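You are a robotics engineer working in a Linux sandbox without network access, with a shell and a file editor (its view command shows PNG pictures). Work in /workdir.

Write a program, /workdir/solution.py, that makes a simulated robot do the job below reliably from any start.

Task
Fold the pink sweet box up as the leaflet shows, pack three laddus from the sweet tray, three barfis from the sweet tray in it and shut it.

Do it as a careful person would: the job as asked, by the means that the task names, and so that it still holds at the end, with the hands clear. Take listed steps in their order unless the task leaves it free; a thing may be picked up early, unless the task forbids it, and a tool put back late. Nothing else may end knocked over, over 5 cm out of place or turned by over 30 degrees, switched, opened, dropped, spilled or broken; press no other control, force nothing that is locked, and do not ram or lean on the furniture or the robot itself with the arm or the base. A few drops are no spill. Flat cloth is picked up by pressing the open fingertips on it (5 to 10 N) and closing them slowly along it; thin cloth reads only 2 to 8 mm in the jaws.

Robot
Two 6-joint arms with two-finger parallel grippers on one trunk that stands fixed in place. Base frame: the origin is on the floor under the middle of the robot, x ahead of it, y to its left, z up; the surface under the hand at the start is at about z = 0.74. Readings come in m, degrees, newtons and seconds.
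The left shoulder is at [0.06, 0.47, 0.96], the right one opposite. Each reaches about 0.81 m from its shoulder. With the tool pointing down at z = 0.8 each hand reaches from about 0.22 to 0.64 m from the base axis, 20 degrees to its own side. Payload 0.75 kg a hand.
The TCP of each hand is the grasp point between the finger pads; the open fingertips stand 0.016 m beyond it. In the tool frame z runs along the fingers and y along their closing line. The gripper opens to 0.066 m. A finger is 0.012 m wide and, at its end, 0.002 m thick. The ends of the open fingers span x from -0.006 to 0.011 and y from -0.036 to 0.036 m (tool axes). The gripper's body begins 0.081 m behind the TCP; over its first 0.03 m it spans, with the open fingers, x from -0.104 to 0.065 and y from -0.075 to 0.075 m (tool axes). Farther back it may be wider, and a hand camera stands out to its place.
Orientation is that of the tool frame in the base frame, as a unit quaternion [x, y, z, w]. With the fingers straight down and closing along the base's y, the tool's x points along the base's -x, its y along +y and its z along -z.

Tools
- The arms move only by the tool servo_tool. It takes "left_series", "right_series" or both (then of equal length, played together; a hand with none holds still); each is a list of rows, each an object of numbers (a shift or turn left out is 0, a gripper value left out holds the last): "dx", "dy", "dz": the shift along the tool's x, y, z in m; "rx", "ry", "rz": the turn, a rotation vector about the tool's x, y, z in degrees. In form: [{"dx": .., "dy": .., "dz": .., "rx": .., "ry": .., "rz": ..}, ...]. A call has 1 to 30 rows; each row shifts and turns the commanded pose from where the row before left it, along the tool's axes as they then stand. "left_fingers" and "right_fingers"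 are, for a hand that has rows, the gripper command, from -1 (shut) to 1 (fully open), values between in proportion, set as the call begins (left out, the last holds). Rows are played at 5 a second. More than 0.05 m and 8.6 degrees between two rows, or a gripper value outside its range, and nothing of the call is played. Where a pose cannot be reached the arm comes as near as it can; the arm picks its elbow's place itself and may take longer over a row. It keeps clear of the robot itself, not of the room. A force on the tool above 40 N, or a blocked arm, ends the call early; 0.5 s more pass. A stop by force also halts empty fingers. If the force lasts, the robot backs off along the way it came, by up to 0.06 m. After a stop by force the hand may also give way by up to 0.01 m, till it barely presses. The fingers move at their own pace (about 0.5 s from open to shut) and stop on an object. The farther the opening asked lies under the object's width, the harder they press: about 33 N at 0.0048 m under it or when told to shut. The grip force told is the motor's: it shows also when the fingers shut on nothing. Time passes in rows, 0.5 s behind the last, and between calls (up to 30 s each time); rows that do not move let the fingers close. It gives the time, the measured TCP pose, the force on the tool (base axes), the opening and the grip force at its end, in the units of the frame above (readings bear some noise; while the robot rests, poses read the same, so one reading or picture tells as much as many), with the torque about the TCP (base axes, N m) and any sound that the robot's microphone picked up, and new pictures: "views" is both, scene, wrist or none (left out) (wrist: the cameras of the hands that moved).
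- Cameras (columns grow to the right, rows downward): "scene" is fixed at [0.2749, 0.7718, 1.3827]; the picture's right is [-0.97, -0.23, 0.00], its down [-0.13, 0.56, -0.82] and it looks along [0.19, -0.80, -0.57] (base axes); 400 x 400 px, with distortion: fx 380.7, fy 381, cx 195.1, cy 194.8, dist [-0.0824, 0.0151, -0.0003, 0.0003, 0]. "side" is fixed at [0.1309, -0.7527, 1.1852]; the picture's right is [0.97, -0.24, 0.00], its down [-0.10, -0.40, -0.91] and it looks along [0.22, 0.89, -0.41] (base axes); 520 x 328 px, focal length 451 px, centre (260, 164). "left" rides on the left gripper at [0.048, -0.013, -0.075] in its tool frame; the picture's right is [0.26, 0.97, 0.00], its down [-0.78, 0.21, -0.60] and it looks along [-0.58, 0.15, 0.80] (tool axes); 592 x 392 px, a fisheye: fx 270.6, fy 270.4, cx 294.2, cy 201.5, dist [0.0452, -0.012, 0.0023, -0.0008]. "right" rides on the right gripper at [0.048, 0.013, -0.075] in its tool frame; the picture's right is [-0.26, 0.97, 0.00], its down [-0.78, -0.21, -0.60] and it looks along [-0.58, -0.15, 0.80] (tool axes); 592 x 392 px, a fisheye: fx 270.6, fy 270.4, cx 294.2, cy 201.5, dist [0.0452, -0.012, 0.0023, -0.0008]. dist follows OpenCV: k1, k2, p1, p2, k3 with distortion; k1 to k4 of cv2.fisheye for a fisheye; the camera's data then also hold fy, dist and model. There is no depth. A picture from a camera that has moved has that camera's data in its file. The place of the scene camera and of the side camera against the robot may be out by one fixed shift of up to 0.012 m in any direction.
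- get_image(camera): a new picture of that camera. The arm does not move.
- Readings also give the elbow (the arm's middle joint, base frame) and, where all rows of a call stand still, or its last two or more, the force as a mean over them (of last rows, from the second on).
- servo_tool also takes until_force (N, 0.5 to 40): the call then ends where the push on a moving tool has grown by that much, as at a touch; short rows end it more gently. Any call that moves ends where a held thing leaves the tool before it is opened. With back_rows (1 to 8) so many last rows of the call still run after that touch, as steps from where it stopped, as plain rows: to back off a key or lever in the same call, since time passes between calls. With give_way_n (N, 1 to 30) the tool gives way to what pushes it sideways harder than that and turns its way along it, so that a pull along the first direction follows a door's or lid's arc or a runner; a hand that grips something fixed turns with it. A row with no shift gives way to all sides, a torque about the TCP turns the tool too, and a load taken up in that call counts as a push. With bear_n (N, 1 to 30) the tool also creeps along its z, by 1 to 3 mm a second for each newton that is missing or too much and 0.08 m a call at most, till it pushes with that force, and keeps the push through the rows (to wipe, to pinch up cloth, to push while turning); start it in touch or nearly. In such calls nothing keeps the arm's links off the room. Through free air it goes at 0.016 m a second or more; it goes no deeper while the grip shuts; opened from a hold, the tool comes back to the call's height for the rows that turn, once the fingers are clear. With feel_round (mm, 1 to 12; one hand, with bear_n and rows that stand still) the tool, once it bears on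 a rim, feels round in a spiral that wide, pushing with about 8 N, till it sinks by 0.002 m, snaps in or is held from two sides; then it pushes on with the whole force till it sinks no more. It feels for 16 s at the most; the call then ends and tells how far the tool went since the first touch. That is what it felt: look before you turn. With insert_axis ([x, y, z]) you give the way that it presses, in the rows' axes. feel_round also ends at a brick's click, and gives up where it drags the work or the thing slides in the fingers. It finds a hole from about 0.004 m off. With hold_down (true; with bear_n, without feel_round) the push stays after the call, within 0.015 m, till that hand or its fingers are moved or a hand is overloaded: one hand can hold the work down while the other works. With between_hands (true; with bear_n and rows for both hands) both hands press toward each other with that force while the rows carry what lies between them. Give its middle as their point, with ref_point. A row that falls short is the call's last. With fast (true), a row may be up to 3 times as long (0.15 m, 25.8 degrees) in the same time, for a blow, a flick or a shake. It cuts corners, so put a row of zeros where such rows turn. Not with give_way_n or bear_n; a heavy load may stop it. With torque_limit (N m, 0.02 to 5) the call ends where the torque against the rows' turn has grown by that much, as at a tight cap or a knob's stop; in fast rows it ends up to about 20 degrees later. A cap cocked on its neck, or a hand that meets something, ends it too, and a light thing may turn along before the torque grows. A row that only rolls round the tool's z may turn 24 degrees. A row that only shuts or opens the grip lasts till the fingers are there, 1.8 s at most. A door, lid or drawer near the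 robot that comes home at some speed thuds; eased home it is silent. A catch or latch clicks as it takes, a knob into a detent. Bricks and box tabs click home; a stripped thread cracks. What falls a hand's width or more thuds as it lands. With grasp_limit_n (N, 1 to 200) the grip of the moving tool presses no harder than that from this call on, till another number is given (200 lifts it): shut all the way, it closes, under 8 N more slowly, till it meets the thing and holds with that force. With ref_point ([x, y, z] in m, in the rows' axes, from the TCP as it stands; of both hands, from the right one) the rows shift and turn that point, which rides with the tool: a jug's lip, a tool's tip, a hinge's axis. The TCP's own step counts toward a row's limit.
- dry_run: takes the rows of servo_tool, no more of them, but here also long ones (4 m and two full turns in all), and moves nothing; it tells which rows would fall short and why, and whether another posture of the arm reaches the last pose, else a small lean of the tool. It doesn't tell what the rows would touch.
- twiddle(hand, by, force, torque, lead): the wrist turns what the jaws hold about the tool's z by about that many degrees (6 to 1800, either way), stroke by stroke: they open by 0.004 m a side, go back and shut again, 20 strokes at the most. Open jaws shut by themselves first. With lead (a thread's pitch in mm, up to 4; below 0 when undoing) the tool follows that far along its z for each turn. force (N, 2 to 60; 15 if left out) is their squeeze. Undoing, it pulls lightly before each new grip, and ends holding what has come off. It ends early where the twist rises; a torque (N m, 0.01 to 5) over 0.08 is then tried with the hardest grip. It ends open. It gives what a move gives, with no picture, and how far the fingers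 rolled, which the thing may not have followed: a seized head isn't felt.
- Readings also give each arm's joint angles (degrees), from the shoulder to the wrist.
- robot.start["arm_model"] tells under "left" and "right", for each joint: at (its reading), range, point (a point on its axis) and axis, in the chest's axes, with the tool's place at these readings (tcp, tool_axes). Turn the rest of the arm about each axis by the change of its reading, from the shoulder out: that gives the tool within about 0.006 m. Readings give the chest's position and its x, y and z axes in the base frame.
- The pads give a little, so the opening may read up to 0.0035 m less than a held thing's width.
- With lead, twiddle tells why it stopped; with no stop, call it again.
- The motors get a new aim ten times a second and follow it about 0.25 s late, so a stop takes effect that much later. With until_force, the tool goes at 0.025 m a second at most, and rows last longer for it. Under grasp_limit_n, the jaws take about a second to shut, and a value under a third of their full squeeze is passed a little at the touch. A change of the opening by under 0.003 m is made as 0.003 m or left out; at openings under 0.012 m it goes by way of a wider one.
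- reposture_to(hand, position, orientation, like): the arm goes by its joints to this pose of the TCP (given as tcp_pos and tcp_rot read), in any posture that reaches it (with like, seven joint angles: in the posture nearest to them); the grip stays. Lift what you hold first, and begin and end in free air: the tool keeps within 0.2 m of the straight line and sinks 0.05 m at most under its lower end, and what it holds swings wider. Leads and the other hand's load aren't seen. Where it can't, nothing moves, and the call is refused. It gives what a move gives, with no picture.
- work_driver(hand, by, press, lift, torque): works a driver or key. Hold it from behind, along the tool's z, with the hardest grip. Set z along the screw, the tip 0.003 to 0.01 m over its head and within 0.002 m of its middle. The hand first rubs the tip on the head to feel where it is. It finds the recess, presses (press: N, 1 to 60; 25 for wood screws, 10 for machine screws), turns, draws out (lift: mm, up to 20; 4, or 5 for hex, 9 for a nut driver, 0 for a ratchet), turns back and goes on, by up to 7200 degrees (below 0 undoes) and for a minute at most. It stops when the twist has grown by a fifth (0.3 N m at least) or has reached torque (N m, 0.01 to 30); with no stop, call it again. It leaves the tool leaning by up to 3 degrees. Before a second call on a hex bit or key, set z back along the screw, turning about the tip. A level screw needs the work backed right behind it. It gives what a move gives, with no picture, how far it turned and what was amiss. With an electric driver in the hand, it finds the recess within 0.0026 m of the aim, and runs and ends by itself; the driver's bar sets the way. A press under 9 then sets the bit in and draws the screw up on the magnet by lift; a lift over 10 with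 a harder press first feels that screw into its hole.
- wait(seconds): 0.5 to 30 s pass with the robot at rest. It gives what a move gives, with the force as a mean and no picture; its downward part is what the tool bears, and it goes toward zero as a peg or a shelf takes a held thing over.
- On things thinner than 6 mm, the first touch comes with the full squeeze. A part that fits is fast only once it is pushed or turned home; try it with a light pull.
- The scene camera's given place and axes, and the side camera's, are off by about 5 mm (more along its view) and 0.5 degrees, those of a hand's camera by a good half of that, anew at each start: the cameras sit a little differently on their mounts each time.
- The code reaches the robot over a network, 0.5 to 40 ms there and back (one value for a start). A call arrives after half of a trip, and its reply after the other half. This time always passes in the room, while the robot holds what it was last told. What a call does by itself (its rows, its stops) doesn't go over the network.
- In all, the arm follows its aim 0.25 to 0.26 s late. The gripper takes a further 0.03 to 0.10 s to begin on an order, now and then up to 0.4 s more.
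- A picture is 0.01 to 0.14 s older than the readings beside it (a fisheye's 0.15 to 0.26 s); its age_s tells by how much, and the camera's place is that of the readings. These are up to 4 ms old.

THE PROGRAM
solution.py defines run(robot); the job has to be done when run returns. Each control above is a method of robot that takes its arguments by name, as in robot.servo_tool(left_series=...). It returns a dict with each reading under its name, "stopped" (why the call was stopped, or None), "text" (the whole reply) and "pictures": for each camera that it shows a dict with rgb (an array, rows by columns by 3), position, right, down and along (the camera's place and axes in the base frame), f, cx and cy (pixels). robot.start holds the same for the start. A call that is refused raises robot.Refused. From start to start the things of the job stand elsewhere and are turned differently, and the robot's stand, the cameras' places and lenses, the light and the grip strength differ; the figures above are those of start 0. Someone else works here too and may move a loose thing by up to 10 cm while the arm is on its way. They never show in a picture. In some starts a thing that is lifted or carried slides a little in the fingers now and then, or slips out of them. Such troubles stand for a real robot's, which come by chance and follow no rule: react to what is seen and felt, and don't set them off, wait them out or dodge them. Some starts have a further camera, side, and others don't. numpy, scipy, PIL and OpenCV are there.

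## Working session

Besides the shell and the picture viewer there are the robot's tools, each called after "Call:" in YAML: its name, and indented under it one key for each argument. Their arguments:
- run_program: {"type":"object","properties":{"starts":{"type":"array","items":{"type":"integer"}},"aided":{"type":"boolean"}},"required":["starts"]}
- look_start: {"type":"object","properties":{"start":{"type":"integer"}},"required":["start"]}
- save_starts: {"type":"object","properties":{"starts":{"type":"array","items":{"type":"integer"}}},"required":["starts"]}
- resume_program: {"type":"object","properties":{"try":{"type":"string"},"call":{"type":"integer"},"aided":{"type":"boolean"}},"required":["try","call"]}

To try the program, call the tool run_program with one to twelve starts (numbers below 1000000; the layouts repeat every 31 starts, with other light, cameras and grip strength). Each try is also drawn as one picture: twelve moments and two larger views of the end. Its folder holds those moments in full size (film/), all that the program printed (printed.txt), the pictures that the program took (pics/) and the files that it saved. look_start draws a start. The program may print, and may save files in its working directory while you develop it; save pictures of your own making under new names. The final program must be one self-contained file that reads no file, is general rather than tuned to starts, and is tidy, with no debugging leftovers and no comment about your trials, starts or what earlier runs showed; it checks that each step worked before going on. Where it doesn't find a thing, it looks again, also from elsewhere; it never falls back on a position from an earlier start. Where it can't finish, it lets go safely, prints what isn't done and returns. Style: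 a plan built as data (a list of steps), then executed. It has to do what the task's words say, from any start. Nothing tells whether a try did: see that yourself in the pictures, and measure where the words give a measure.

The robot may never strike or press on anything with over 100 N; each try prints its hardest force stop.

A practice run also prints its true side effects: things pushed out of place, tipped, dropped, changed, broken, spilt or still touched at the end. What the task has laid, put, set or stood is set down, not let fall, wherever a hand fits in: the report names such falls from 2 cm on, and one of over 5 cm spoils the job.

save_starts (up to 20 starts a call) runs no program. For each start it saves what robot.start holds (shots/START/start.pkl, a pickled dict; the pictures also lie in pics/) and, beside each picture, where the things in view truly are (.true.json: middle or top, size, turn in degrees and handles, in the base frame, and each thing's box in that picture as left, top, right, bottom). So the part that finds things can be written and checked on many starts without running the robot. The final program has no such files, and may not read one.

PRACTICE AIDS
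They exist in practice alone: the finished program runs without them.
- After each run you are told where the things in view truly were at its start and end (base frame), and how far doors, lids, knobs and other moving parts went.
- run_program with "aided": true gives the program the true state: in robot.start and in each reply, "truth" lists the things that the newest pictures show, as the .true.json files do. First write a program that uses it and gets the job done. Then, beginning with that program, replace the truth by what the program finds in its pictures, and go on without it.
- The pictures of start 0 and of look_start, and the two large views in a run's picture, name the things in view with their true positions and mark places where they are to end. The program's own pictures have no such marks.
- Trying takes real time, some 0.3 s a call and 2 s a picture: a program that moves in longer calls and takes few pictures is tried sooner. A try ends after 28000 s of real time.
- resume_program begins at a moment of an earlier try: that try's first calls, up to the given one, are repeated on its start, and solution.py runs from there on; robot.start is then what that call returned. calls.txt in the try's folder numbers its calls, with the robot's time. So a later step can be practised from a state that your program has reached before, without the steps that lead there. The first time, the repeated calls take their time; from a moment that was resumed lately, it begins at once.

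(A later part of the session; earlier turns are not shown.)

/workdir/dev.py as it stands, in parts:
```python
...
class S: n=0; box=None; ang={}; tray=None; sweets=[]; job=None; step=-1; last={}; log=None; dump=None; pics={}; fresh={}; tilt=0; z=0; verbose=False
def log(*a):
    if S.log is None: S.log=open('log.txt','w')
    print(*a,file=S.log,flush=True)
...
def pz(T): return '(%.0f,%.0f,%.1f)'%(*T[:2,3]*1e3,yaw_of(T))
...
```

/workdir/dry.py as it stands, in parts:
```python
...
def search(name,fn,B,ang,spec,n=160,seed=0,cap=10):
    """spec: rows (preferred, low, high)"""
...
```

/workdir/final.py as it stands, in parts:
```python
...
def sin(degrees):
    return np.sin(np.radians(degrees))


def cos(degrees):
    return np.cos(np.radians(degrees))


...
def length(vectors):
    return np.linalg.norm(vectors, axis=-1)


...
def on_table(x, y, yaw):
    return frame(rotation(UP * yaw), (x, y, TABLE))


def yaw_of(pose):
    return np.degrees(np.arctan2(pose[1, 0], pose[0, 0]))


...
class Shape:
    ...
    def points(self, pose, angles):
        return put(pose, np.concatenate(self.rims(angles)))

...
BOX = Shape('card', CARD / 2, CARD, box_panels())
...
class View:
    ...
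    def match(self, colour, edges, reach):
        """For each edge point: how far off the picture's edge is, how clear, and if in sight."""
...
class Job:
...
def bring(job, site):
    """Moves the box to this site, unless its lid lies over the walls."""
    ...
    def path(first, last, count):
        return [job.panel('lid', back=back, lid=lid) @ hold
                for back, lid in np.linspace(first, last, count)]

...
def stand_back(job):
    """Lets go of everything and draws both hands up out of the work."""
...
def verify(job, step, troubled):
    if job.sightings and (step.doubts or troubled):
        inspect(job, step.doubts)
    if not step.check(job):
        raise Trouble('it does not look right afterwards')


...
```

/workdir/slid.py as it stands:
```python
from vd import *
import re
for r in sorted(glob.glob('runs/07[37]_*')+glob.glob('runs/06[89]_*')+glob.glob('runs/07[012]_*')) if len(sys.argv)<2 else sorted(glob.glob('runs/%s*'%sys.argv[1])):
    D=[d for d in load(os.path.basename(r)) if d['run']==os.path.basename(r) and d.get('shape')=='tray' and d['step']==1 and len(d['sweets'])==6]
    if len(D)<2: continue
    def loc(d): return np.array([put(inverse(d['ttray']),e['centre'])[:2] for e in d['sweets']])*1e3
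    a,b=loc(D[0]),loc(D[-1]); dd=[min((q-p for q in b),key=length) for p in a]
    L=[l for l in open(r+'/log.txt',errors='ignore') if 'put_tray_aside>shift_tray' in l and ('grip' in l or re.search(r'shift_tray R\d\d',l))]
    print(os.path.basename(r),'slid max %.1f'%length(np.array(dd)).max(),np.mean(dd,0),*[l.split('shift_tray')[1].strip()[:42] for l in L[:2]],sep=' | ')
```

Call:
resume_program:
  try: "083_start37"
  call: 376
  aided: true

```text
start 37: the program ran to its end; ended at 969 s after 19 calls; force stops 0; side effects: sw tray was pushed out of place; picture: runs/087_start37/film.png
truly, at the start (base frame, m): pink sweet box middle [0.378, 0.214, 0.741], turned -104.0 degrees; laddu middle [0.399, -0.158, 0.76], turned -90.0 degrees; pink sweet box inside top [0.38, 0.214, 0.743], turned -104.0 degrees; laddu middle [0.547, -0.131, 0.76], turned -170.0 degrees; laddu middle [0.473, -0.144, 0.76], turned -130.0 degrees; barfi middle [0.459, -0.07, 0.754], turned 101.0 degrees; barfi middle [0.533, -0.056, 0.754], turned 96.0 degrees; barfi middle [0.385, -0.083, 0.754], turned 106.0 degrees; pink sweet box right side middle [0.35, 0.104, 0.741], turned to 0.0 degrees (shut 90.0, open 0.0); pink sweet box right front ear middle [0.259, 0.128, 0.741], turned to -0.0 degrees (shut 90.0, open 0.0); pink sweet box front wall middle [0.289, 0.237, 0.741], turned to -0.0 degrees (shut 90.0, open 0.0); sweet tray middle [0.466, -0.107, 0.747], turned 100.0 degrees; pink sweet box wall top middle [0.264, 0.244, 0.741], turned to -0.0 degrees (shut 90.0, open 0.0); pink sweet box inner wall middle [0.24, 0.25, 0.741], turned to 0.0 degrees (shut 90.0, open 0.0); pink sweet box right back ear middle [0.438, 0.081, 0.741], turned to 0.0 degrees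 (shut 90.0, open 0.0); pink sweet box back wall middle [0.467, 0.192, 0.741], turned to -0.0 degrees (shut 90.0, open 0.0)
truly, at the end (base frame, m): pink sweet box middle [0.329, 0.036, 0.741], turned 7.0 degrees; laddu middle [0.275, 0.062, 0.759], turned -132.0 degrees; pink sweet box inside top [0.329, 0.038, 0.743], turned 7.0 degrees; laddu middle [0.374, 0.07, 0.759], turned -176.0 degrees; laddu middle [0.327, 0.066, 0.759], turned -108.0 degrees; barfi middle [0.28, 0.016, 0.753], turned 94.0 degrees; barfi middle [0.383, 0.026, 0.753], turned 100.0 degrees; barfi middle [0.332, 0.02, 0.753], turned 98.0 degrees; pink sweet box wall top middle [0.338, -0.03, 0.787], turned to 87.3 degrees (shut 90.0, open 0.0); pink sweet box front wall middle [0.338, -0.033, 0.764], turned to 89.4 degrees (shut 90.0, open 0.0); pink sweet box left front ear middle [0.275, -0.038, 0.764], turned to 89.6 degrees (shut 90.0, open 0.0); pink sweet box inner wall middle [0.337, -0.026, 0.765], turned to 91.8 degrees (shut 90.0, open 0.0); pink sweet box lid flap middle [0.337, -0.021, 0.764], turned to 85.1 degrees (shut 90.0, open 0.0); pink sweet box lid middle [0.328, 0.043, 0.784], turned to 94.5 degrees (shut 90.0, open 0.0); pink sweet box right front ear middle [0.4, -0.021, 0.764], turned to 89.6 degrees (shut 90.0, open 0.0); pink sweet box left lid wing middle [0.246, 0.03, 0.768], turned to 102.4 degrees (shut 90.0, open 0.0)
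truly, parts that move: pink sweet box right side turns from 90 (shut) to 0 (open) degrees: 0 at the start, 0 to 140.4 on the way, 89 at the end; pink sweet box right front ear turns from 90 (shut) to 0 (open) degrees: -0 at the start, -12.4 to 145.9 on the way, 89.6 at the end; pink sweet box front wall turns from 90 (shut) to 0 (open) degrees: -0 at the start, -0 to 90.7 on the way, 89.4 at the end; pink sweet box wall top turns from 90 (shut) to 0 (open) degrees: -0 at the start, -0 to 94.5 on the way, 87.3 at the end; pink sweet box inner wall turns from 90 (shut) to 0 (open) degrees: 0 at the start, 0 to 110.1 on the way, 91.8 at the end; pink sweet box right back ear turns from 90 (shut) to 0 (open) degrees: 0 at the start, -12.4 to 157.8 on the way, 89.4 at the end; pink sweet box back wall turns from 90 (shut) to 0 (open) degrees: -0 at the start, -0.8 to 90.7 on the way, 87.4 at the end; pink sweet box left front ear turns from 90 (shut) to 0 (open) degrees: -0 at the start, -3.5 to 143.3 on the way, 89.6 at the end
```

```bash
cd /workdir && grep -av "sight_box\|JOINTS\|TEXT" runs/087_start37/log.txt | tail -14 | cut -c1-150
```

```text
384 947s shut_lid L7 e1.4,1.3,0.1 F-1,8,1 o66.0/0 R7 e2.4,-2.5,-0.1 F-1,-8,1 o50.2/0 [331,39,741,6] tk117 bk83 lid68 beR89 
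385 948s shut_lid L3 e1.8,-2.5,4.5 F-2,7,8 o66.0/0 R3 e-1.6,1.6,0.2 F1,-3,1 o50.2/0  tk130 bk90 
386 949s shut_lid L2 e2.1,-2.2,4.5 F-1,6,9 o66.0/0 R2 e-2.0,2.3,-1.3 F1,-3,0 o50.2/0  tk128 lid76 
387 950s shut_lid L3 e-1.6,-0.9,-0.8 F-1,-3,5 o66.0/0 R3 e-2.1,0.4,-1.3 F2,2,-2 o50.2/0 [329,35,741,7] tk91 bk86 lid85 
388 952s shut_lid L5 e-1.0,0.9,-0.9 F-3,5,15 o66.0/0 [329,36,741,7] bk91 tk88 lid92 beR93 
389 955s shut_lid>wait  
390 956s shut_lid L3 e-0.9,-1.2,-1.6 F-1,-0,14 o66.0/0  bk89 tk86 lid94 beR90 
391 962s shut_lid>wait  
392 963s shut_lid>rise>ease_off L2 e-0.6,-0.8,0.3 F1,-0,-2 o66.0/0  bk87 
393 964s shut_lid>rise L3 e0.4,1.1,0.2 F-1,1,-2 o66.0/0  
394 965s shut_lid>rise R3 e-2.2,0.4,-1.9 F0,1,-2 o50.2/0  
395 969s inspect>watch L15 e-0.8,-1.7,0.3 F2,-1,-1 o66.0/0 R15 e0.1,1.3,-0.1 F2,1,0 o66.0/0  wL102 
   fit_box (328,40,7.1) err -1.5,3.6,0.1 m422 s0.90 bk 86/? lid 89/94.5 tk 89/85.1 bk 86/? lid 89/94.5 tk 89/85.1 2.7s
END 395 969s cpu 5 {'sR': 89, 'feR': 90, 'fr': 89, 'top': 87, 'in': 92, 'beR': 89, 'bk': 87, 'feL': 90, 'sL': 90, 'beL': 89, 'lid': 94, 'wL': 102, 'wR
```

```bash
cd /workdir && cat > mover.py <<'E'
import sys,glob,re,pickle,numpy as np
for d in sorted(glob.glob('runs/'+sys.argv[1]+'*')):
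    try: L=open(d+'/log.txt',errors='ignore').read().splitlines()
    except Exception: continue
    last=None; prev=''
    for l in L:
        m=re.search(r'\[(-?\d+),(-?\d+),(\d+),(-?\d+)',l)
        if not re.match(r'\d+ \d+s',l): continue
        tag=l.split()[2]
        if m:
            p=np.array(list(map(int,m.groups())))
            if last is not None and np.hypot(*(p-last)[:2])>12 and re.search(r'hover|watch|sight_blank|tray_views|park',tag) and not re.search('slide_blank$|let_go|rise|shift_box$',prev): print(d[5:],l.split()[0],prev,'|',tag,last,p)
            last=p
        prev=tag
E
python3 mover.py 08; python3 mover.py 073; python3 slid.py 083 | cut -c1-200
```

```text
083_start31 | slid max 1.5 | [-0.3 -0.5] | >grip R4 e0.4,0.8,0.2 F2,1,8 o2.5/30
083_start33 | slid max 1.6 | [ 0.3 -0. ] | >grip R4 e0.1,-0.8,-1.1 F-1,-0,8 o2.5/32 | R30 e3.2,-0.8,12.2 F1,-2,-2 o2.8/32
083_start34 | slid max 0.9 | [0.2 0. ] | >grip R4 e1.7,-0.0,-1.7 F2,-0,6 o2.6/26 | R26 e1.4,-2.1,-0.5 F1,-3,8 o2.6/26
083_start35 | slid max 2.0 | [1. 0.] | >grip R4 e-0.2,-0.0,-0.4 F-0,0,6 o2.5/33 | R13 e-2.2,-0.4,-0.3 F0,-1,4 o2.5/33
083_start36 | slid max 0.0 | [0. 0.]
083_start37 | slid max 2.7 | [-1.7  0.7] | >grip R4 e0.9,1.6,1.5 F0,0,10 o2.6/34 | R17 e0.9,-1.1,1.8 F2,-2,12 o2.6/33
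083_start38 | slid max 2.4 | [0.8 0.2] | >grip R4 e1.0,-0.4,0.2 F-0,0,6 o2.5/30 | R16 e1.6,-1.8,0.1 F1,-0,5 o2.5/30
083_start40 | slid max 1.3 | [0.2 0.5] | >grip R4 e0.3,-0.3,-0.9 F1,1,6 o2.5/25 | R27 e0.9,-1.5,-0.7 F2,-4,5 o2.5/25
083_start42 | slid max 2.9 | [-2.  -0.1] | >grip R4 e0.5,-1.0,0.7 F-2,-2,9 o2.6/33 | R14 e-0.0,1.5,1.1 F-4,-2,13 o2.6/33
083_start43 | slid max 3.3 | [-0.3  1.2] | >grip R4 e0.7,-0.4,-0.3 F1,1,5 o2.4/33 | R15 e-0.7,-0.6,0.2 F-1,-0,6 o2.4/33
083_start44 | slid max 1.4 | [-0.2  0.4] | >grip R4 e0.9,-2.1,-0.6 F-1,-4,4 o2.6/23 | R22 e-2.4,-0.4,0.7 F-1,-1,9 o2.6/22
083_start45 | slid max 2.0 | [-0.6  0.4] | >grip R4 e0.5,-0.8,-0.3 F1,-1,6 o2.5/33 | R30 e2.0,3.0,9.1 F-0,3,-5 o2.5/33
```

```bash
cd /workdir && grep -a "not where it was" runs/07[3-9]*/log.txt runs/08*/log.txt | cut -c1-170; cat > mover2.py <<'E'
import sys,glob,pickle,numpy as np
def load(f):
    with open(f,'rb') as h:
        while True:
            try: yield pickle.load(h)
            except EOFError: return
sys.path.insert(0,'/workdir')
from final import *
for d in sorted(glob.glob('runs/'+sys.argv[1]+'*')):
    try: R=list(load(d+'/vision.pkl'))
    except Exception as e: continue
    last=None; out=[]
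    for r in R:
        T=r['ttray']
        if T is None: continue
        if last is not None and length((T-last)[:2,3])>.008: out.append('%d:%d %s'%(r['step'],r['n'],np.round((T-last)[:2,3]*1e3)))
        last=T
    print(d[5:],*out)
E
python3 mover2.py 083; python3 mover2.py 081; python3 mover2.py 073
```

```text
runs/073_start22/log.txt:!! TROUBLE the box is not where it was fold_flaps>raise_lid>clasp>hover>sight_box
083_start31 1:24 [ 21. -12.] 22:407 [-21.  12.]
083_start33 1:25 [-50. -15.] 22:471 [50. 15.]
083_start34 1:24 [   5. -175.] 22:404 [ -4. 175.]
083_start35 1:24 [-64. -16.] 22:427 [60. 17.]
083_start36
083_start37 1:24 [-28. -83.] 22:408 [39. 91.]
083_start38 1:24 [-65.  -6.] 22:401 [71. 11.]
083_start40 1:24 [ -7. -75.] 22:477 [ 5. 75.]
083_start42 1:24 [ 31. -58.] 22:452 [-28.  67.]
083_start43 1:25 [ 44. -65.] 22:439 [-47.  64.]
083_start44 1:24 [   5. -135.] 22:423 [ -6. 133.]
083_start45 1:25 [ 46. -43.] 22:410 [-47.  43.]
081_start32 1:24 [ -48. -133.] 22:413 [ 52. 131.]
081_start39 1:25 [ -72. -110.] 22:471 [73. 99.]
081_start41 1:24 [-38. -67.] 22:408 [41. 69.]
081_start56 1:24 [  -5. -104.] 22:474 [  9. 101.]
073_start15 1:23 [   1. -143.] 22:416 [ -4. 144.]
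073_start16
073_start17 1:23 [ 4. -9.]
073_start18 1:24 [  -3. -120.] 22:404 [  5. 123.]
073_start19 1:23 [ -21. -112.] 22:401 [ 21. 113.]
073_start20 1:23 [  0. -36.] 22:430 [ 0. 37.]
073_start21 1:23 [  12. -121.] 22:411 [-12. 114.]
073_start22 1:23 [ -1. -54.] 22:404 [ 3. 51.]
```

```bash
cd /workdir && cat >> dev.py <<'E'
def shaker(steps):
    """leaves the box somewhere else than the program believes, once at each of these steps"""
    def pre(job):
        rng=np.random.default_rng(int(abs(job.reply['left_tcp_pos'][0])*1e4)); f=F.perform; done=set()
        def perform(job,step):
            if S.step in steps and S.step not in done:
                done.add(S.step)
                for _ in range(200):
                    a=rng.uniform(0,360); d=rng.uniform(.05,.1)
                    site=on_table(*(step.site[:2,3]+d*np.array([cos(a),sin(a)])),yaw_of(step.site)+rng.uniform(-15,15))
                    P=BOX.points(site,job.angles)
                    if P[:,0].min()>.2 and P[:,0].max()<.62 and P[:,1].min()>-.085: break
                log('## moving the box to',pz(site))
                try: F.bring(job,site)
                except F.Trouble: F.stand_back(job)
                job.box=step.site
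                log('## moved; believed',pz(job.box))
            f(job,step)
        F.perform=perform
    return pre
E
./stub "tries=4,pre=dev.shaker([4,6,9,11,12,13,14,17,21])"
```

```text
(no output)
```

Call:
run_program:
  starts: [46,47,48,49]
  aided: true

```text
start 46: the program ran to its end; ended at 647 s after 305 calls; force stops 0; side effects: sw tray was pushed out of place; picture: runs/088_start46/film.png
truly, at the start (base frame, m): pink sweet box middle [0.358, 0.226, 0.741], turned -85.0 degrees; laddu middle [0.469, -0.077, 0.76], turned -172.0 degrees; pink sweet box inside top [0.359, 0.227, 0.743], turned -85.0 degrees; laddu middle [0.321, -0.097, 0.76], turned -92.0 degrees; laddu middle [0.395, -0.087, 0.76], turned -132.0 degrees; barfi middle [0.459, -0.001, 0.754], turned 94.0 degrees; barfi middle [0.385, -0.011, 0.754], turned 99.0 degrees; barfi middle [0.311, -0.021, 0.754], turned 104.0 degrees; sweet tray middle [0.39, -0.049, 0.747], turned 98.0 degrees; pink sweet box right side middle [0.367, 0.113, 0.741], turned to 0.0 degrees (shut 90.0, open 0.0); pink sweet box back wall middle [0.449, 0.234, 0.741], turned to -0.0 degrees (shut 90.0, open 0.0); pink sweet box front wall middle [0.266, 0.219, 0.741], turned to -0.0 degrees (shut 90.0, open 0.0); pink sweet box right back ear middle [0.458, 0.121, 0.741], turned to 0.0 degrees (shut 90.0, open 0.0); pink sweet box right front ear middle [0.273, 0.105, 0.741], turned to -0.0 degrees (shut 90.0, open 0.0); pink sweet box wall top middle [0.24, 0.217, 0.741], turned to -0.0 degrees (shut 90.0, open 0.0); pink sweet box inner wall middle [0.215, 0.214, 0.741], turned to 0.0 degrees (shut 90.0, open 0.0)
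truly, at the end (base frame, m): pink sweet box middle [0.328, 0.081, 0.742], turned -101.0 degrees; laddu middle [0.486, -0.232, 0.76], turned -180.0 degrees; pink sweet box inside top [0.329, 0.08, 0.743], turned -101.0 degrees; laddu middle [0.336, -0.232, 0.76], turned -103.0 degrees; laddu middle [0.41, -0.233, 0.76], turned -140.0 degrees; barfi middle [0.485, -0.154, 0.754], turned 86.0 degrees; barfi middle [0.411, -0.155, 0.754], turned 91.0 degrees; barfi middle [0.336, -0.154, 0.754], turned 96.0 degrees; pink sweet box right side middle [0.31, -0.013, 0.764], turned to 80.8 degrees (shut 90.0, open 0.0); pink sweet box left front ear middle [0.253, 0.193, 0.763], turned to -0.8 degrees (shut 90.0, open 0.0); pink sweet box left side middle [0.345, 0.175, 0.764], turned to 78.2 degrees (shut 90.0, open 0.0); pink sweet box right back ear middle [0.4, -0.03, 0.764], turned to -1.2 degrees (shut 90.0, open 0.0); pink sweet box right front ear middle [0.246, 0.027, 0.768], turned to 81.1 degrees (shut 90.0, open 0.0); pink sweet box left back ear middle [0.435, 0.159, 0.763], turned to -0.9 degrees (shut 90.0, open 0.0); sweet tray middle [0.411, -0.192, 0.747], turned 90.0 degrees; pink sweet box front wall middle [0.237, 0.098, 0.742], turned to 0.1 degrees (shut 90.0, open 0.0)
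truly, parts that move: pink sweet box right side turns from 90 (shut) to 0 (open) degrees: 0 at the start, 0 to 135.8 on the way, 80.8 at the end; pink sweet box back wall turns from 90 (shut) to 0 (open) degrees: -0 at the start, -0.5 to 0.2 on the way, -0.1 at the end; pink sweet box front wall turns from 90 (shut) to 0 (open) degrees: -0 at the start, -0 to 0.2 on the way, 0.1 at the end; pink sweet box right back ear turns from 90 (shut) to 0 (open) degrees: 0 at the start, -2.7 to 0.2 on the way, -1.2 at the end; pink sweet box right front ear turns from 90 (shut) to 0 (open) degrees: -0 at the start, -2.8 to 138.2 on the way, 81.1 at the end; pink sweet box wall top turns from 90 (shut) to 0 (open) degrees: -0 at the start, -0 to -0 on the way, -0 at the end; pink sweet box inner wall turns from 90 (shut) to 0 (open) degrees: 0 at the start, 0 to 0 on the way, 0 at the end; pink sweet box left side turns from 90 (shut) to 0 (open) degrees: 0 at the start, 0 to 137.7 on the way, 78.2 at the end

start 47: the program ran to its end; ended at 163 s after 86 calls; force stops 4, the hardest at 47 N; side effects: sw tray was pushed out of place; picture: runs/088_start47/film.png
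truly, at the start (base frame, m): pink sweet box middle [0.32, 0.212, 0.741], turned 49.0 degrees; laddu middle [0.339, -0.129, 0.76], turned -172.0 degrees; pink sweet box inside top [0.319, 0.213, 0.743], turned 49.0 degrees; laddu middle [0.363, -0.2, 0.76], turned 148.0 degrees; laddu middle [0.386, -0.271, 0.76], turned 108.0 degrees; barfi middle [0.412, -0.105, 0.754], turned 24.0 degrees; barfi middle [0.459, -0.247, 0.754], turned 14.0 degrees; barfi middle [0.435, -0.176, 0.754], turned 19.0 degrees; pink sweet box left front ear middle [0.316, 0.064, 0.741], turned to -0.0 degrees (shut 90.0, open 0.0); pink sweet box front wall middle [0.389, 0.151, 0.741], turned to -0.0 degrees (shut 90.0, open 0.0); pink sweet box wall top middle [0.408, 0.134, 0.741], turned to -0.0 degrees (shut 90.0, open 0.0); pink sweet box inner wall middle [0.428, 0.118, 0.741], turned to -0.0 degrees (shut 90.0, open 0.0); pink sweet box left side middle [0.245, 0.126, 0.741], turned to 0.0 degrees (shut 90.0, open 0.0); pink sweet box left back ear middle [0.176, 0.186, 0.741], turned to 0.0 degrees (shut 90.0, open 0.0); pink sweet box right front ear middle [0.466, 0.236, 0.741], turned to -0.0 degrees (shut 90.0, open 0.0); pink sweet box back wall middle [0.251, 0.272, 0.741], turned to -0.0 degrees (shut 90.0, open 0.0)
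truly, at the end (base frame, m): pink sweet box middle [0.332, 0.195, 0.742], turned 43.0 degrees; laddu middle [0.341, -0.234, 0.76], turned -100.0 degrees; pink sweet box inside top [0.33, 0.196, 0.743], turned 43.0 degrees; laddu middle [0.415, -0.235, 0.76], turned -141.0 degrees; laddu middle [0.49, -0.241, 0.76], turned 177.0 degrees; barfi middle [0.341, -0.158, 0.754], turned 96.0 degrees; barfi middle [0.493, -0.165, 0.754], turned 84.0 degrees; barfi middle [0.416, -0.159, 0.754], turned 90.0 degrees; pink sweet box back wall middle [0.268, 0.262, 0.742], turned to -0.1 degrees (shut 90.0, open 0.0); pink sweet box right back ear middle [0.351, 0.34, 0.742], turned to 0.0 degrees (shut 90.0, open 0.0); pink sweet box right side middle [0.414, 0.274, 0.742], turned to 0.0 degrees (shut 90.0, open 0.0); pink sweet box lid middle [0.209, 0.324, 0.741], turned to 0.0 degrees (shut 90.0, open 0.0); pink sweet box right lid wing middle [0.282, 0.398, 0.742], turned to 0.4 degrees (shut 90.0, open 0.0); pink sweet box left front ear middle [0.314, 0.048, 0.742], turned to 0.0 degrees (shut 90.0, open 0.0); pink sweet box left back ear middle [0.186, 0.183, 0.742], turned to 0.0 degrees (shut 90.0, open 0.0); sweet tray middle [0.416, -0.197, 0.747], turned 90.0 degrees
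truly, parts that move: pink sweet box left front ear turns from 90 (shut) to 0 (open) degrees: -0 at the start, -0 to -0 on the way, 0 at the end; pink sweet box front wall turns from 90 (shut) to 0 (open) degrees: -0 at the start, -0 to -0 on the way, 0 at the end; pink sweet box wall top turns from 90 (shut) to 0 (open) degrees: -0 at the start, -0 to -0 on the way, -0 at the end; pink sweet box inner wall turns from 90 (shut) to 0 (open) degrees: -0 at the start, -0 to -0 on the way, -0 at the end; pink sweet box left side turns from 90 (shut) to 0 (open) degrees: 0 at the start, 0 to 0 on the way, 0 at the end; pink sweet box left back ear turns from 90 (shut) to 0 (open) degrees: 0 at the start, 0 to 0 on the way, 0 at the end; pink sweet box right front ear turns from 90 (shut) to 0 (open) degrees: -0 at the start, -0 to -0 on the way, 0 at the end; pink sweet box back wall turns from 90 (shut) to 0 (open) degrees: -0 at the start, -0.1 to -0 on the way, -0.1 at the end

start 48: the program ran to its end; ended at 1450 s after 664 calls; force stops 1, the hardest at 50 N; side effects: none; picture: runs/088_start48/film.png
truly, at the start (base frame, m): pink sweet box middle [0.327, 0.087, 0.741], turned -89.0 degrees; laddu middle [0.428, -0.118, 0.76], turned 107.0 degrees; pink sweet box inside top [0.329, 0.087, 0.743], turned -89.0 degrees; laddu middle [0.361, -0.152, 0.76], turned 67.0 degrees; laddu middle [0.294, -0.186, 0.76], turned 27.0 degrees; barfi middle [0.462, -0.185, 0.754], turned -57.0 degrees; barfi middle [0.328, -0.254, 0.754], turned -67.0 degrees; barfi middle [0.395, -0.219, 0.754], turned -62.0 degrees; pink sweet box front wall middle [0.235, 0.085, 0.741], turned to -0.0 degrees (shut 90.0, open 0.0); pink sweet box wall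 top middle [0.209, 0.085, 0.741], turned to -0.0 degrees (shut 90.0, open 0.0); pink sweet box right front ear middle [0.234, -0.029, 0.741], turned to -0.0 degrees (shut 90.0, open 0.0); pink sweet box right side middle [0.329, -0.027, 0.741], turned to 0.0 degrees (shut 90.0, open 0.0); pink sweet box inner wall middle [0.184, 0.085, 0.741], turned to 0.0 degrees (shut 90.0, open 0.0); sweet tray middle [0.378, -0.186, 0.747], turned -63.0 degrees; pink sweet box back wall middle [0.419, 0.088, 0.741], turned to -0.0 degrees (shut 90.0, open 0.0); pink sweet box left front ear middle [0.231, 0.199, 0.741], turned to -0.0 degrees (shut 90.0, open 0.0)
truly, at the end (base frame, m): pink sweet box middle [0.352, 0.122, 0.741], turned 2.0 degrees; laddu middle [0.302, 0.151, 0.759], turned 82.0 degrees; pink sweet box inside top [0.352, 0.124, 0.743], turned 2.0 degrees; laddu middle [0.401, 0.155, 0.759], turned 5.0 degrees; laddu middle [0.411, -0.155, 0.76], turned 42.0 degrees; barfi middle [0.485, -0.233, 0.754], turned -84.0 degrees; barfi middle [0.335, -0.233, 0.754], turned -94.0 degrees; barfi middle [0.41, -0.233, 0.754], turned -89.0 degrees; pink sweet box lid flap middle [0.348, 0.249, 0.912], turned to 42.0 degrees (shut 90.0, open 0.0); pink sweet box wall top middle [0.354, 0.056, 0.787], turned to 84.6 degrees (shut 90.0, open 0.0); pink sweet box inner wall middle [0.354, 0.06, 0.765], turned to 94.4 degrees (shut 90.0, open 0.0); pink sweet box front wall middle [0.354, 0.053, 0.764], turned to 89.4 degrees (shut 90.0, open 0.0); pink sweet box right front ear middle [0.417, 0.058, 0.764], turned to 89.6 degrees (shut 90.0, open 0.0); pink sweet box left front ear middle [0.291, 0.055, 0.764], turned to 89.6 degrees (shut 90.0, open 0.0); pink sweet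 box right lid wing middle [0.432, 0.228, 0.841], turned to 103.5 degrees (shut 90.0, open 0.0); pink sweet box lid middle [0.349, 0.241, 0.834], turned to 32.3 degrees (shut 90.0, open 0.0)
truly, parts that move: pink sweet box front wall turns from 90 (shut) to 0 (open) degrees: -0 at the start, -0 to 90.7 on the way, 89.4 at the end; pink sweet box wall top turns from 90 (shut) to 0 (open) degrees: -0 at the start, -0 to 93.9 on the way, 84.6 at the end; pink sweet box right front ear turns from 90 (shut) to 0 (open) degrees: -0 at the start, -3.1 to 140.1 on the way, 89.6 at the end; pink sweet box right side turns from 90 (shut) to 0 (open) degrees: 0 at the start, 0 to 135.9 on the way, 89.6 at the end; pink sweet box inner wall turns from 90 (shut) to 0 (open) degrees: 0 at the start, 0 to 110.6 on the way, 94.4 at the end; pink sweet box back wall turns from 90 (shut) to 0 (open) degrees: -0 at the start, -0.7 to 90.6 on the way, 42.7 at the end; pink sweet box left front ear turns from 90 (shut) to 0 (open) degrees: -0 at the start, -40.9 to 145.7 on the way, 89.6 at the end; pink sweet box left side turns from 90 (shut) to 0 (open) degrees: 0 at the start, 0 to 139.1 on the way, 90.6 at the end

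start 49: the program ran to its end; ended at 503 s after 225 calls; force stops 0; side effects: sw tray was pushed out of place; sweet box left front ear is still touched; picture: runs/088_start49/film.png
truly, at the start (base frame, m): pink sweet box middle [0.361, 0.283, 0.741], turned -69.0 degrees; laddu middle [0.396, -0.04, 0.76], turned 76.0 degrees; pink sweet box inside top [0.363, 0.284, 0.743], turned -69.0 degrees; laddu middle [0.456, 0.004, 0.76], turned 116.0 degrees; laddu middle [0.336, -0.085, 0.76], turned 36.0 degrees; barfi middle [0.381, -0.146, 0.754], turned -58.0 degrees; barfi middle [0.501, -0.057, 0.754], turned -48.0 degrees; barfi middle [0.441, -0.101, 0.754], turned -53.0 degrees; pink sweet box right front ear middle [0.315, 0.143, 0.741], turned to -0.0 degrees (shut 90.0, open 0.0); sweet tray middle [0.419, -0.071, 0.747], turned -54.0 degrees; pink sweet box right side middle [0.403, 0.177, 0.741], turned to 0.0 degrees (shut 90.0, open 0.0); pink sweet box front wall middle [0.276, 0.25, 0.741], turned to -0.0 degrees (shut 90.0, open 0.0); pink sweet box wall top middle [0.252, 0.241, 0.741], turned to -0.0 degrees (shut 90.0, open 0.0); pink sweet box inner wall middle [0.228, 0.231, 0.741], turned to 0.0 degrees (shut 90.0, open 0.0); pink sweet box right back ear middle [0.487, 0.21, 0.741], turned to 0.0 degrees (shut 90.0, open 0.0); pink sweet box back wall middle [0.447, 0.317, 0.741], turned to -0.0 degrees (shut 90.0, open 0.0)
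truly, at the end (base frame, m): pink sweet box middle [0.293, 0.045, 0.742], turned -78.0 degrees; laddu middle [0.412, -0.163, 0.76], turned 41.0 degrees; pink sweet box inside top [0.295, 0.045, 0.743], turned -78.0 degrees; laddu middle [0.487, -0.162, 0.76], turned 81.0 degrees; laddu middle [0.337, -0.165, 0.76], turned 1.0 degrees; barfi middle [0.338, -0.241, 0.754], turned -93.0 degrees; barfi middle [0.488, -0.238, 0.754], turned -83.0 degrees; barfi middle [0.413, -0.239, 0.754], turned -88.0 degrees; pink sweet box right side middle [0.313, -0.048, 0.764], turned to 82.4 degrees (shut 90.0, open 0.0); pink sweet box right front ear middle [0.24, -0.034, 0.768], turned to 83.7 degrees (shut 90.0, open 0.0); pink sweet box left back ear middle [0.363, 0.158, 0.763], turned to -1.0 degrees (shut 90.0, open 0.0); pink sweet box left side middle [0.274, 0.139, 0.764], turned to 78.1 degrees (shut 90.0, open 0.0); pink sweet box right back ear middle [0.402, -0.029, 0.764], turned to -0.8 degrees (shut 90.0, open 0.0); pink sweet box left front ear middle [0.193, 0.102, 0.768], turned to 43.5 degrees (shut 90.0, open 0.0); sweet tray middle [0.412, -0.201, 0.747], turned -89.0 degrees; pink sweet box left lid wing middle [0.449, 0.184, 0.742], turned to 0.1 degrees (shut 90.0, open 0.0)
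truly, parts that move: pink sweet box right front ear turns from 90 (shut) to 0 (open) degrees: -0 at the start, -8.3 to 144.9 on the way, 83.7 at the end; pink sweet box right side turns from 90 (shut) to 0 (open) degrees: 0 at the start, -0.1 to 138.4 on the way, 82.4 at the end; pink sweet box front wall turns from 90 (shut) to 0 (open) degrees: -0 at the start, -0 to 1 on the way, 0 at the end; pink sweet box wall top turns from 90 (shut) to 0 (open) degrees: -0 at the start, -0 to -0 on the way, -0 at the end; pink sweet box inner wall turns from 90 (shut) to 0 (open) degrees: 0 at the start, 0 to 0 on the way, -0 at the end; pink sweet box right back ear turns from 90 (shut) to 0 (open) degrees: 0 at the start, -8.3 to 0.3 on the way, -0.8 at the end; pink sweet box back wall turns from 90 (shut) to 0 (open) degrees: -0 at the start, -0.5 to -0 on the way, -0 at the end; pink sweet box left front ear turns from 90 (shut) to 0 (open) degrees: -0 at the start, -5.1 to 81.6 on the way, 43.5 at the end
```

```bash
cd /workdir; for d in runs/088*; do echo "#### $d $(grep -a '^END' $d/log.txt | cut -c1-22)"; awk '/^=== /{s=$2} /^## moving|!!|REFUSED/{print s": "$0}' $d/log.txt | sed 's/TROUBLE //;s/moving the box to//;s/the box is not where it was/MOVED/;s/it does not look right afterwards/no/' | cut -c1-110 | awk -F': ' '{if($1!=p)printf "\n%s:",$1; p=$1; printf " %s",substr($0,length($1)+3)}'; echo; done
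```

```text
#### runs/088_start46 END 297 647s cpu 39 {'

1: !! no 
4: ##  (402,127,-88.3) !! the box does not get to its place bring !! MOVED fold_side>pin>hover>sight_box !! no 
6: ##  (392,13,-100.3) !! the box does not get to its place bring !! MOVED fold_ear>pin>hover>sight_box !! no  !! a pose is out of reach bring>shift_box>take_wall>hover>harmless_stop REFUSED reposture_to stand_back>start_afresh>renew it found no way there; nothing moved REFUSED reposture_to stand_back>start_afresh>renew it found no way there; nothing moved REFUSED reposture_to stand_back>let_go>start_afresh>renew it found no way there; nothing moved !! no  !! a pose is out of reach bring>shift_box>take_wall>hover>harmless_stop !! no  !! a pose is out of reach bring>shift_box>take_wall>hover>harmless_stop REFUSED reposture_to stand_back>start_afresh>renew it found no way there; nothing moved REFUSED reposture_to stand_back>start_afresh>renew it found no way there; nothing moved REFUSED reposture_to stand_back>let_go>start_afresh>renew it found no way there; nothing moved REFUSED reposture_to stand_back>let_go>start_afresh>renew it found no way there; nothing moved REFUSED reposture_to stand_back>start_afresh>renew it found no way there; nothing moved !! no 
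#### runs/088_start47 END 86 163s cpu 8 {'fe

2: !! stopped in row 2 (left hand): the force on the tool passed its limit at 46 N (the readings are from afte !! no  !! stopped in row 3 (left hand): the force on the tool passed its limit at 47 N (the readings are from afte !! no  !! stopped in row 5 (left hand): the force on the tool passed its limit at 40 N (the readings are from afte !! no  !! stopped in row 3 (left hand): the force on the tool passed its limit at 45 N (the readings are from afte !! no 
#### runs/088_start48 END 654 1450s cpu 85 {

4: ##  (293,71,-79.5) !! the box does not get to its place bring !! MOVED fold_side>pin>hover>sight_box !! no 
6: ##  (423,143,-96.3) !! the box does not get to its place bring !! MOVED fold_ear>pin>hover>sight_box !! no 
7: !! stopped in row 5 (left hand): the force on the tool passed its limit at 50 N (the readings are from afte !! no 
9: ##  (340,152,-91.8) !! MOVED square_side>take_wall>hover>sight_box !! no 
11: ##  (391,154,-31.8) !! MOVED crease_front>hover>sight_box !! no 
12: ##  (354,173,-26.6) !! MOVED fold_front>roll_front>take_wall>hover>sight_box !! no 
13: ##  (340,103,-21.7) !! MOVED fold_back>take_wall>hover>sight_box !! no 
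14: ##  (378,129,-90.8) !! MOVED fold_flaps>raise_lid>clasp>hover>sight_box !! no 
17: ##  (361,126,2.8) !! MOVED pack>sight_box !! no  !! a pose is out of reach bring>shift_box>take_wall>hover>harmless_stop REFUSED reposture_to stand_back>start_afresh>renew it found no way there; nothing moved REFUSED reposture_to stand_back>start_afresh>renew it found no way there; nothing moved REFUSED reposture_to stand_back>start_afresh>renew it found no way there; nothing moved REFUSED reposture_to stand_back>start_afresh>renew it found no way there; nothing moved REFUSED reposture_to inspect>watch>start_afresh>renew it found no way there; nothing moved REFUSED reposture_to inspect>watch>start_afresh>renew it found no way there; nothing moved !! no  !! a pose is out of reach bring>shift_box>take_wall>hover>harmless_stop REFUSED reposture_to stand_back>start_afresh>renew it found no way there; nothing moved REFUSED reposture_to stand_back>start_afresh>renew it found no way there; nothing moved !! no  !! a pose is out of reach bring>shift_box>take_wall>hover>harmless_stop REFUSED reposture_to stand_back>start_afresh>renew it found no way there; nothing moved REFUSED reposture_to stand_back>start_afresh>renew it found no way there; nothing moved !! no 
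#### runs/088_start49 END 225 503s cpu 35 {'

4: ##  (258,113,-97.6) !! the box does not get to its place bring !! MOVED fold_side>pin>hover>sight_box !! no 
6: ##  (303,46,-77.2) !! MOVED fold_ear>pin>hover>sight_box !! no  !! a pose is out of reach bring>shift_box>take_wall>hover>harmless_stop !! no  !! a pose is out of reach bring>shift_box>take_wall>hover>harmless_stop !! no  !! a pose is out of reach bring>shift_box>take_wall>hover>harmless_stop !! no 
```

```bash
cd /workdir && awk '/^=== 2 /{p=1} p' runs/088_start47/log.txt | grep -av "stand_back\|^ *$" | cut -c1-260 | head -42
```

```text
=== 2 lay the blank ready @26
27 80s bring>slide_blank>hover L13 e-0.4,0.8,-1.0 F1,-1,1 o0.0/16 R13 e0.3,0.0,-0.6 F3,-1,-0 o65.9/0  
    sight_box (323,208,48.0) moved 1.0,-0.1,-0.2 err 3.0,-3.8,-1.0 m60 s0.94
28 82s bring>slide_blank L8 e-0.4,2.5,2.7 F-4,9,34 o0.0/16 [320,212,742,49] 
29 83s bring>slide_blank L3 e-0.1,2.2,2.9 F-1,-1,3 o9.5/0 [320,211,742,49] {'stopped': 'stopped in row 2 (left hand): the force on the tool passed its limit at 46 N (the readings are from after the '}
!! TROUBLE stopped in row 2 (left hand): the force on the tool passed its limit at 46 N (the readings are from after the stop); the commanded pose is now the measured one bring>slide_blank>harmless_stop
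36 91s inspect>watch L10 e1.7,0.1,3.8 F0,-1,-2 o65.9/0 R10 e0.5,-1.7,0.6 F-3,-1,1 o65.9/0  
   fit_box (323,207,48.2) err 3.2,-4.2,-0.8 m304 s0.82 0.1s
!! TROUBLE it does not look right afterwards 
39 96s bring>slide_blank>hover L10 e0.6,0.8,-2.5 F1,0,1 o0.0/16  
    sight_box (323,208,47.9) moved -0.1,1.1,-0.3 err 3.1,-3.1,-1.1 m62 s0.95
40 98s bring>slide_blank L8 e-1.0,2.2,2.7 F-1,4,26 o0.0/17  
41 99s bring>slide_blank L3 e-0.9,2.3,2.7 F-2,6,33 o0.0/16  
42 103s bring>slide_blank>hover R15 e-1.2,4.9,5.2 F-6,-2,0 o0.0/16  
    sight_box (323,208,47.9) moved 0.0,0.0,0.0 err 3.1,-3.1,-1.1 m68 s0.42
43 105s bring>slide_blank R7 e-0.2,2.2,2.7 F-4,-1,0 o0.0/17  
44 106s bring>slide_blank R3 e1.6,2.5,1.9 F6,3,12 o0.0/17  
45 107s bring>slide_blank L30 e-31.4,252.6,2.8 F-4,13,33 o4.3/8 
      JOINTS [22.9, 14.3, 0.0, 143.4, -5.1, 21.7, 22.1] cmd [-29.6  45.   80.9   1.3  52.3  19. ] [499.7 224.2 754.5] aim [-28.7  44.6  81.   -1.3  51.6  20. ] read [0.291, 0.3796, 0.7587] 
      TEXT clock: 106.8 left joints allow a turn about the tool's z of: [200.0, -150.0] right joints allow a turn about the tool's z of: [200.0, -150.0] stops so far: 2, the hardest at 47 N stopped in row 3 (left hand): the force on the tool passed its limit a
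      R30 e34.5,75.6,6.4 F-5,-2,1 o0.0/17 
      JOINTS [65.9, 61.1, 0.0, 48.3, 15.0, 49.3, -24.9] cmd [63.2 49.4 72.6 -8.6 38.4 33.8] [342.3  47.1 764. ] aim [ 66.1  50.   72.8 -13.3  38.   31.7] read [0.2888, 0.1385, 0.772] 
      TEXT clock: 106.8 left joints allow a turn about the tool's z of: [200.0, -150.0] right joints allow a turn about the tool's z of: [200.0, -150.0] stops so far: 2, the hardest at 47 N stopped in row 3 (left hand): the force on the tool passed its limit a
      [322,208,742,48] {'stopped': 'stopped in row 3 (left hand): the force on the tool passed its limit at 47 N (the readings are from after the '}
!! TROUBLE stopped in row 3 (left hand): the force on the tool passed its limit at 47 N (the readings are from after the stop); the commanded pose is now the measured one bring>slide_blank>harmless_stop
54 118s inspect>watch L15 e0.4,-3.2,3.6 F1,0,-1 o65.9/0 R15 e2.1,-0.4,0.1 F3,-1,-0 o65.6/0  
   fit_box (325,204,47.2) err 3.8,-4.3,-0.8 m309 s0.82 0.1s
!! TROUBLE it does not look right afterwards 
57 122s bring>slide_blank>hover L10 e-2.6,1.9,-2.4 F-0,-0,1 o0.0/17  
    sight_box (325,205,47.0) moved 0.1,0.9,-0.2 err 3.9,-3.5,-1.0 m61 s0.95
58 125s bring>slide_blank L8 e-0.9,2.7,2.8 F-3,6,28 o0.0/17  
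59 126s bring>slide_blank L3 e-0.9,2.8,2.8 F-2,4,32 o0.0/16  
60 130s bring>slide_blank>hover R15 e-0.9,1.2,-0.3 F-5,-1,1 o0.0/16  
    sight_box (325,205,47.0) moved 0.0,0.0,0.0 err 3.9,-3.5,-1.0 m64 s0.41
61 132s bring>slide_blank R7 e1.7,0.9,2.5 F-5,-2,2 o0.0/17 [322,208,742,48] 
62 133s bring>slide_blank R3 e2.1,1.0,2.0 F10,4,11 o0.0/16  
63 134s bring>slide_blank L30 e-28.9,232.1,3.1 F1,-3,3 o0.5/1 
      JOINTS [23.4, 16.4, 0.0, 139.0, -4.7, 23.7, 19.3] cmd [-29.6  45.   80.6   1.5  52.4  18.8] [501.1 224.4 755.2] aim [-28.8  44.9  80.3  -1.2  51.9  19.7] read [0.311, 0.3685, 0.7588] 
      TEXT clock: 134.4 left joints allow a turn about the tool's z of: [190.0, -150.0] right joints allow a turn about the tool's z of: [190.0, -150.0] stops so far: 3, the hardest at 47 N stopped in row 5 (left hand): the force on the tool passed its limit a
      R30 e25.4,60.7,6.0 F-5,-1,2 o0.0/17 
      JOINTS [65.3, 57.9, 0.0, 54.6, 13.7, 46.4, -21.3] cmd [63.1 49.3 72.5 -8.7 38.5 33.5] [343.   47.3 765.1] aim [ 66.1  49.9  73.  -13.2  37.9  31.3] read [0.2947, 0.1221, 0.7711] 
      TEXT clock: 134.4 left joints allow a turn about the tool's z of: [190.0, -150.0] right joints allow a turn about the tool's z of: [190.0, -150.0] stops so far: 3, the hardest at 47 N stopped in row 5 (left hand): the force on the tool passed its limit a
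```

View /workdir/runs/088_start47/film.png

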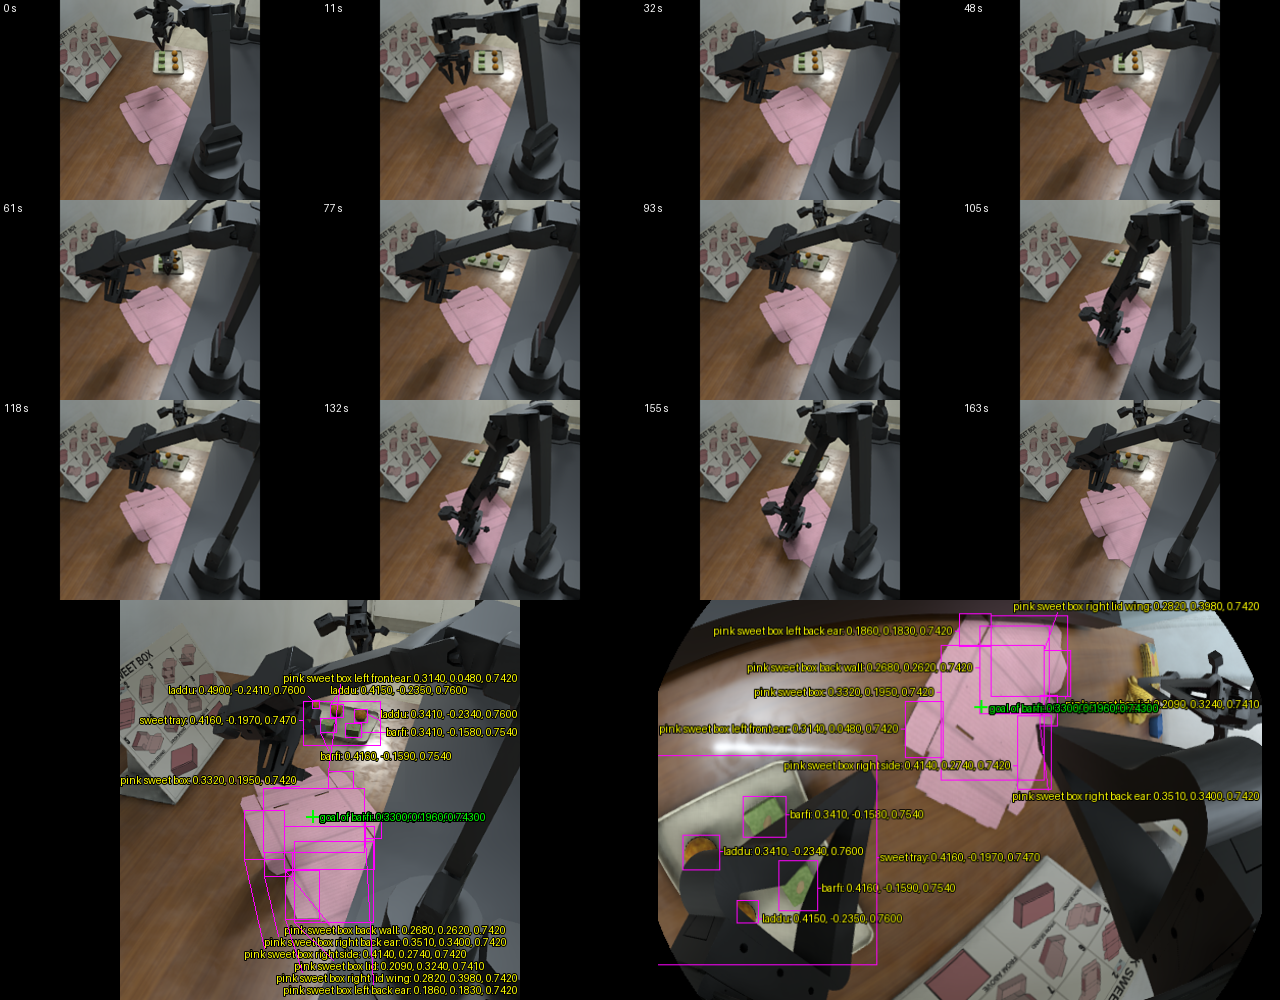

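```bash
cd /workdir && python3 - <<'E'
import glob,re,numpy as np
rows={'L':[],'R':[]}; slides=[]
for f in sorted(glob.glob('runs/08*/log.txt')+glob.glob('runs/073*/log.txt')):
    L=[l for l in open(f,errors='ignore') if re.match(r'\d+ \d+s bring>slide_blank ',l)]
    for a,b in zip(L,L[1:]):
        m=re.match(r'\d+ \d+s bring>slide_blank ([LR])[78] e\S+?,\S+?,(\S+) F\S+?,\S+?,(\S+) ',a); n=re.match(r'\d+ \d+s bring>slide_blank ([LR])3 e\S+?,\S+?,(\S+) F\S+?,\S+?,(\S+) ',b)
        if m and n: rows[m[1]].append([float(m[2]),float(m[3]),float(n[2]),float(n[3])])
for k,v in rows.items():
    v=np.array(v); print(k,len(v)); print(np.percentile(v,[0,5,25,50,75,95,100],axis=0).T.round(1))
E
sed -n 13,21p src/h_folding.py; for s in 46 48 49; do echo "## $s"; grep -a -m1 -B7 -A1 "TROUBLE a pose is out" runs/088_start$s/log.txt | grep -av "^ *$" | cut -c1-420; done
```

```text
L 67
[[-0.7 -0.2  0.4  1.9  3.1  4.8  5.2]
 [ 0.   1.   2.   6.  11.  24.2 34. ]
 [-3.6 -2.1 -0.1  1.7  3.   4.8  5.2]
 [ 3.   7.3 11.  15.  18.  27.4 33. ]]
R 60
[[-1.2  0.1  1.   2.   3.   3.9  4.9]
 [ 0.   0.   1.   3.   4.   6.   8. ]
 [-2.1 -1.6 -0.   1.5  2.7  3.5  4.4]
 [10.  10.  11.  13.  15.2 18.  18. ]]
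def pin(job, hand, place, attitude):
    """Holds the box down with the shut fingers on its base."""
    axes = leaning(*attitude)
    hand.point = low_corner(axes)
    hover(job, hand, hand.at(axes, mm(*place, 73)), 0)
    hand.through([hand.at(axes, mm(*place, 3.3))])
    hand.stay(3, push=-UP * 18)


## 46
260 591s stand_back R2 e0.0,0.2,-0.3 F1,-2,-0 o66.0/0  
261 594s inspect>watch L11 e0.6,-0.9,1.0 F1,2,0 o65.5/0 R11 e-0.1,0.3,0.2 F-2,2,-0 o66.0/0  
   fit_box (335,78,-100.8) err 7.4,-2.8,0.2 m575 s0.72 beR -2/-1.2 sR 79/80.8 2.4s
!! TROUBLE it does not look right afterwards 
262 597s stand_back L2 e-0.2,-0.6,0.7 F0,3,-0 o65.5/0  
263 598s stand_back R2 e-0.2,0.6,-0.3 F-2,1,-1 o66.0/0  
264 601s bring>shift_box>take_wall>hover L13 e-10.0,1.5,5.3 F-4,-2,-0 o37.4/0  {'left hand out of reach, approa': 'row 11 (row 11: the arm would meet the other arm; short by 0.013 m and 2.0 degrees)'}
!! TROUBLE a pose is out of reach bring>shift_box>take_wall>hover>harmless_stop
REFUSED reposture_to stand_back>start_afresh>renew it found no way there; nothing moved
## 48
611 1382s stand_back R2 e0.7,0.4,0.0 F4,6,0 o65.6/0  
612 1383s stand_back>let_go R2 e0.8,0.4,0.2 F3,5,0 o65.6/0  
613 1384s stand_back>let_go R3 e0.9,2.5,1.0 F3,6,1 o65.6/0  
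614 1388s bring>shift_box>take_wall>hover L20 e48.9,68.9,120.2 F1,16,6 o37.6/0 
      JOINTS [43.5, 29.4, 0.0, 67.9, 1.9, 85.4, 45.3] cmd [-54.3  38.9  73.3   2.   68.  -53. ] [363.8  58.3 842.4] aim [-53.7  39.7  72.6   0.   67.7 -56.2] read [0.4088, 0.1293, 0.9549] 
      TEXT clock: 1387.5 left hand out of reach, approached as far as the arm can: row 14 (row 14: the arm would meet the other arm; short by 0.01 m and 1.0 degrees) left joints allow a turn about the tool's z of: [220.0, -130.0] stops so far: 1, the hardest at 50 N 
       {'left hand out of reach, approa': 'row 14 (row 14: the arm would meet the other arm; short by 0.01 m and 1.0 degrees)'}
!! TROUBLE a pose is out of reach bring>shift_box>take_wall>hover>harmless_stop
REFUSED reposture_to stand_back>start_afresh>renew it found no way there; nothing moved
## 49
192 449s stand_back R2 e-0.0,-0.1,0.1 F-1,2,-1 o65.7/0  
193 452s inspect>watch L11 e0.0,-1.5,1.7 F0,2,-0 o65.9/0 R11 e2.1,0.1,-2.0 F2,-2,0 o65.7/0 [293,45,742,-78] 
   fit_box (306,49,-78.2) err 12.5,4.1,-0.2 m525 s0.81 beR -1/-0.8 sR 81/82.4 2.2s
!! TROUBLE it does not look right afterwards 
194 455s stand_back L2 e-0.1,-0.4,0.2 F1,1,-1 o65.9/0  
195 456s stand_back R2 e0.2,0.5,-0.2 F0,0,2 o65.7/0  
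196 459s bring>shift_box>take_wall>hover L14 e-11.1,10.5,6.8 F-5,-2,1 o38.0/0  {'left hand out of reach, approa': 'row 12 (row 12: the arm would meet the other arm; short by 0.012 m and 2.0 degrees)'}
!! TROUBLE a pose is out of reach bring>shift_box>take_wall>hover>harmless_stop
197 460s stand_back>start_afresh>renew  
```

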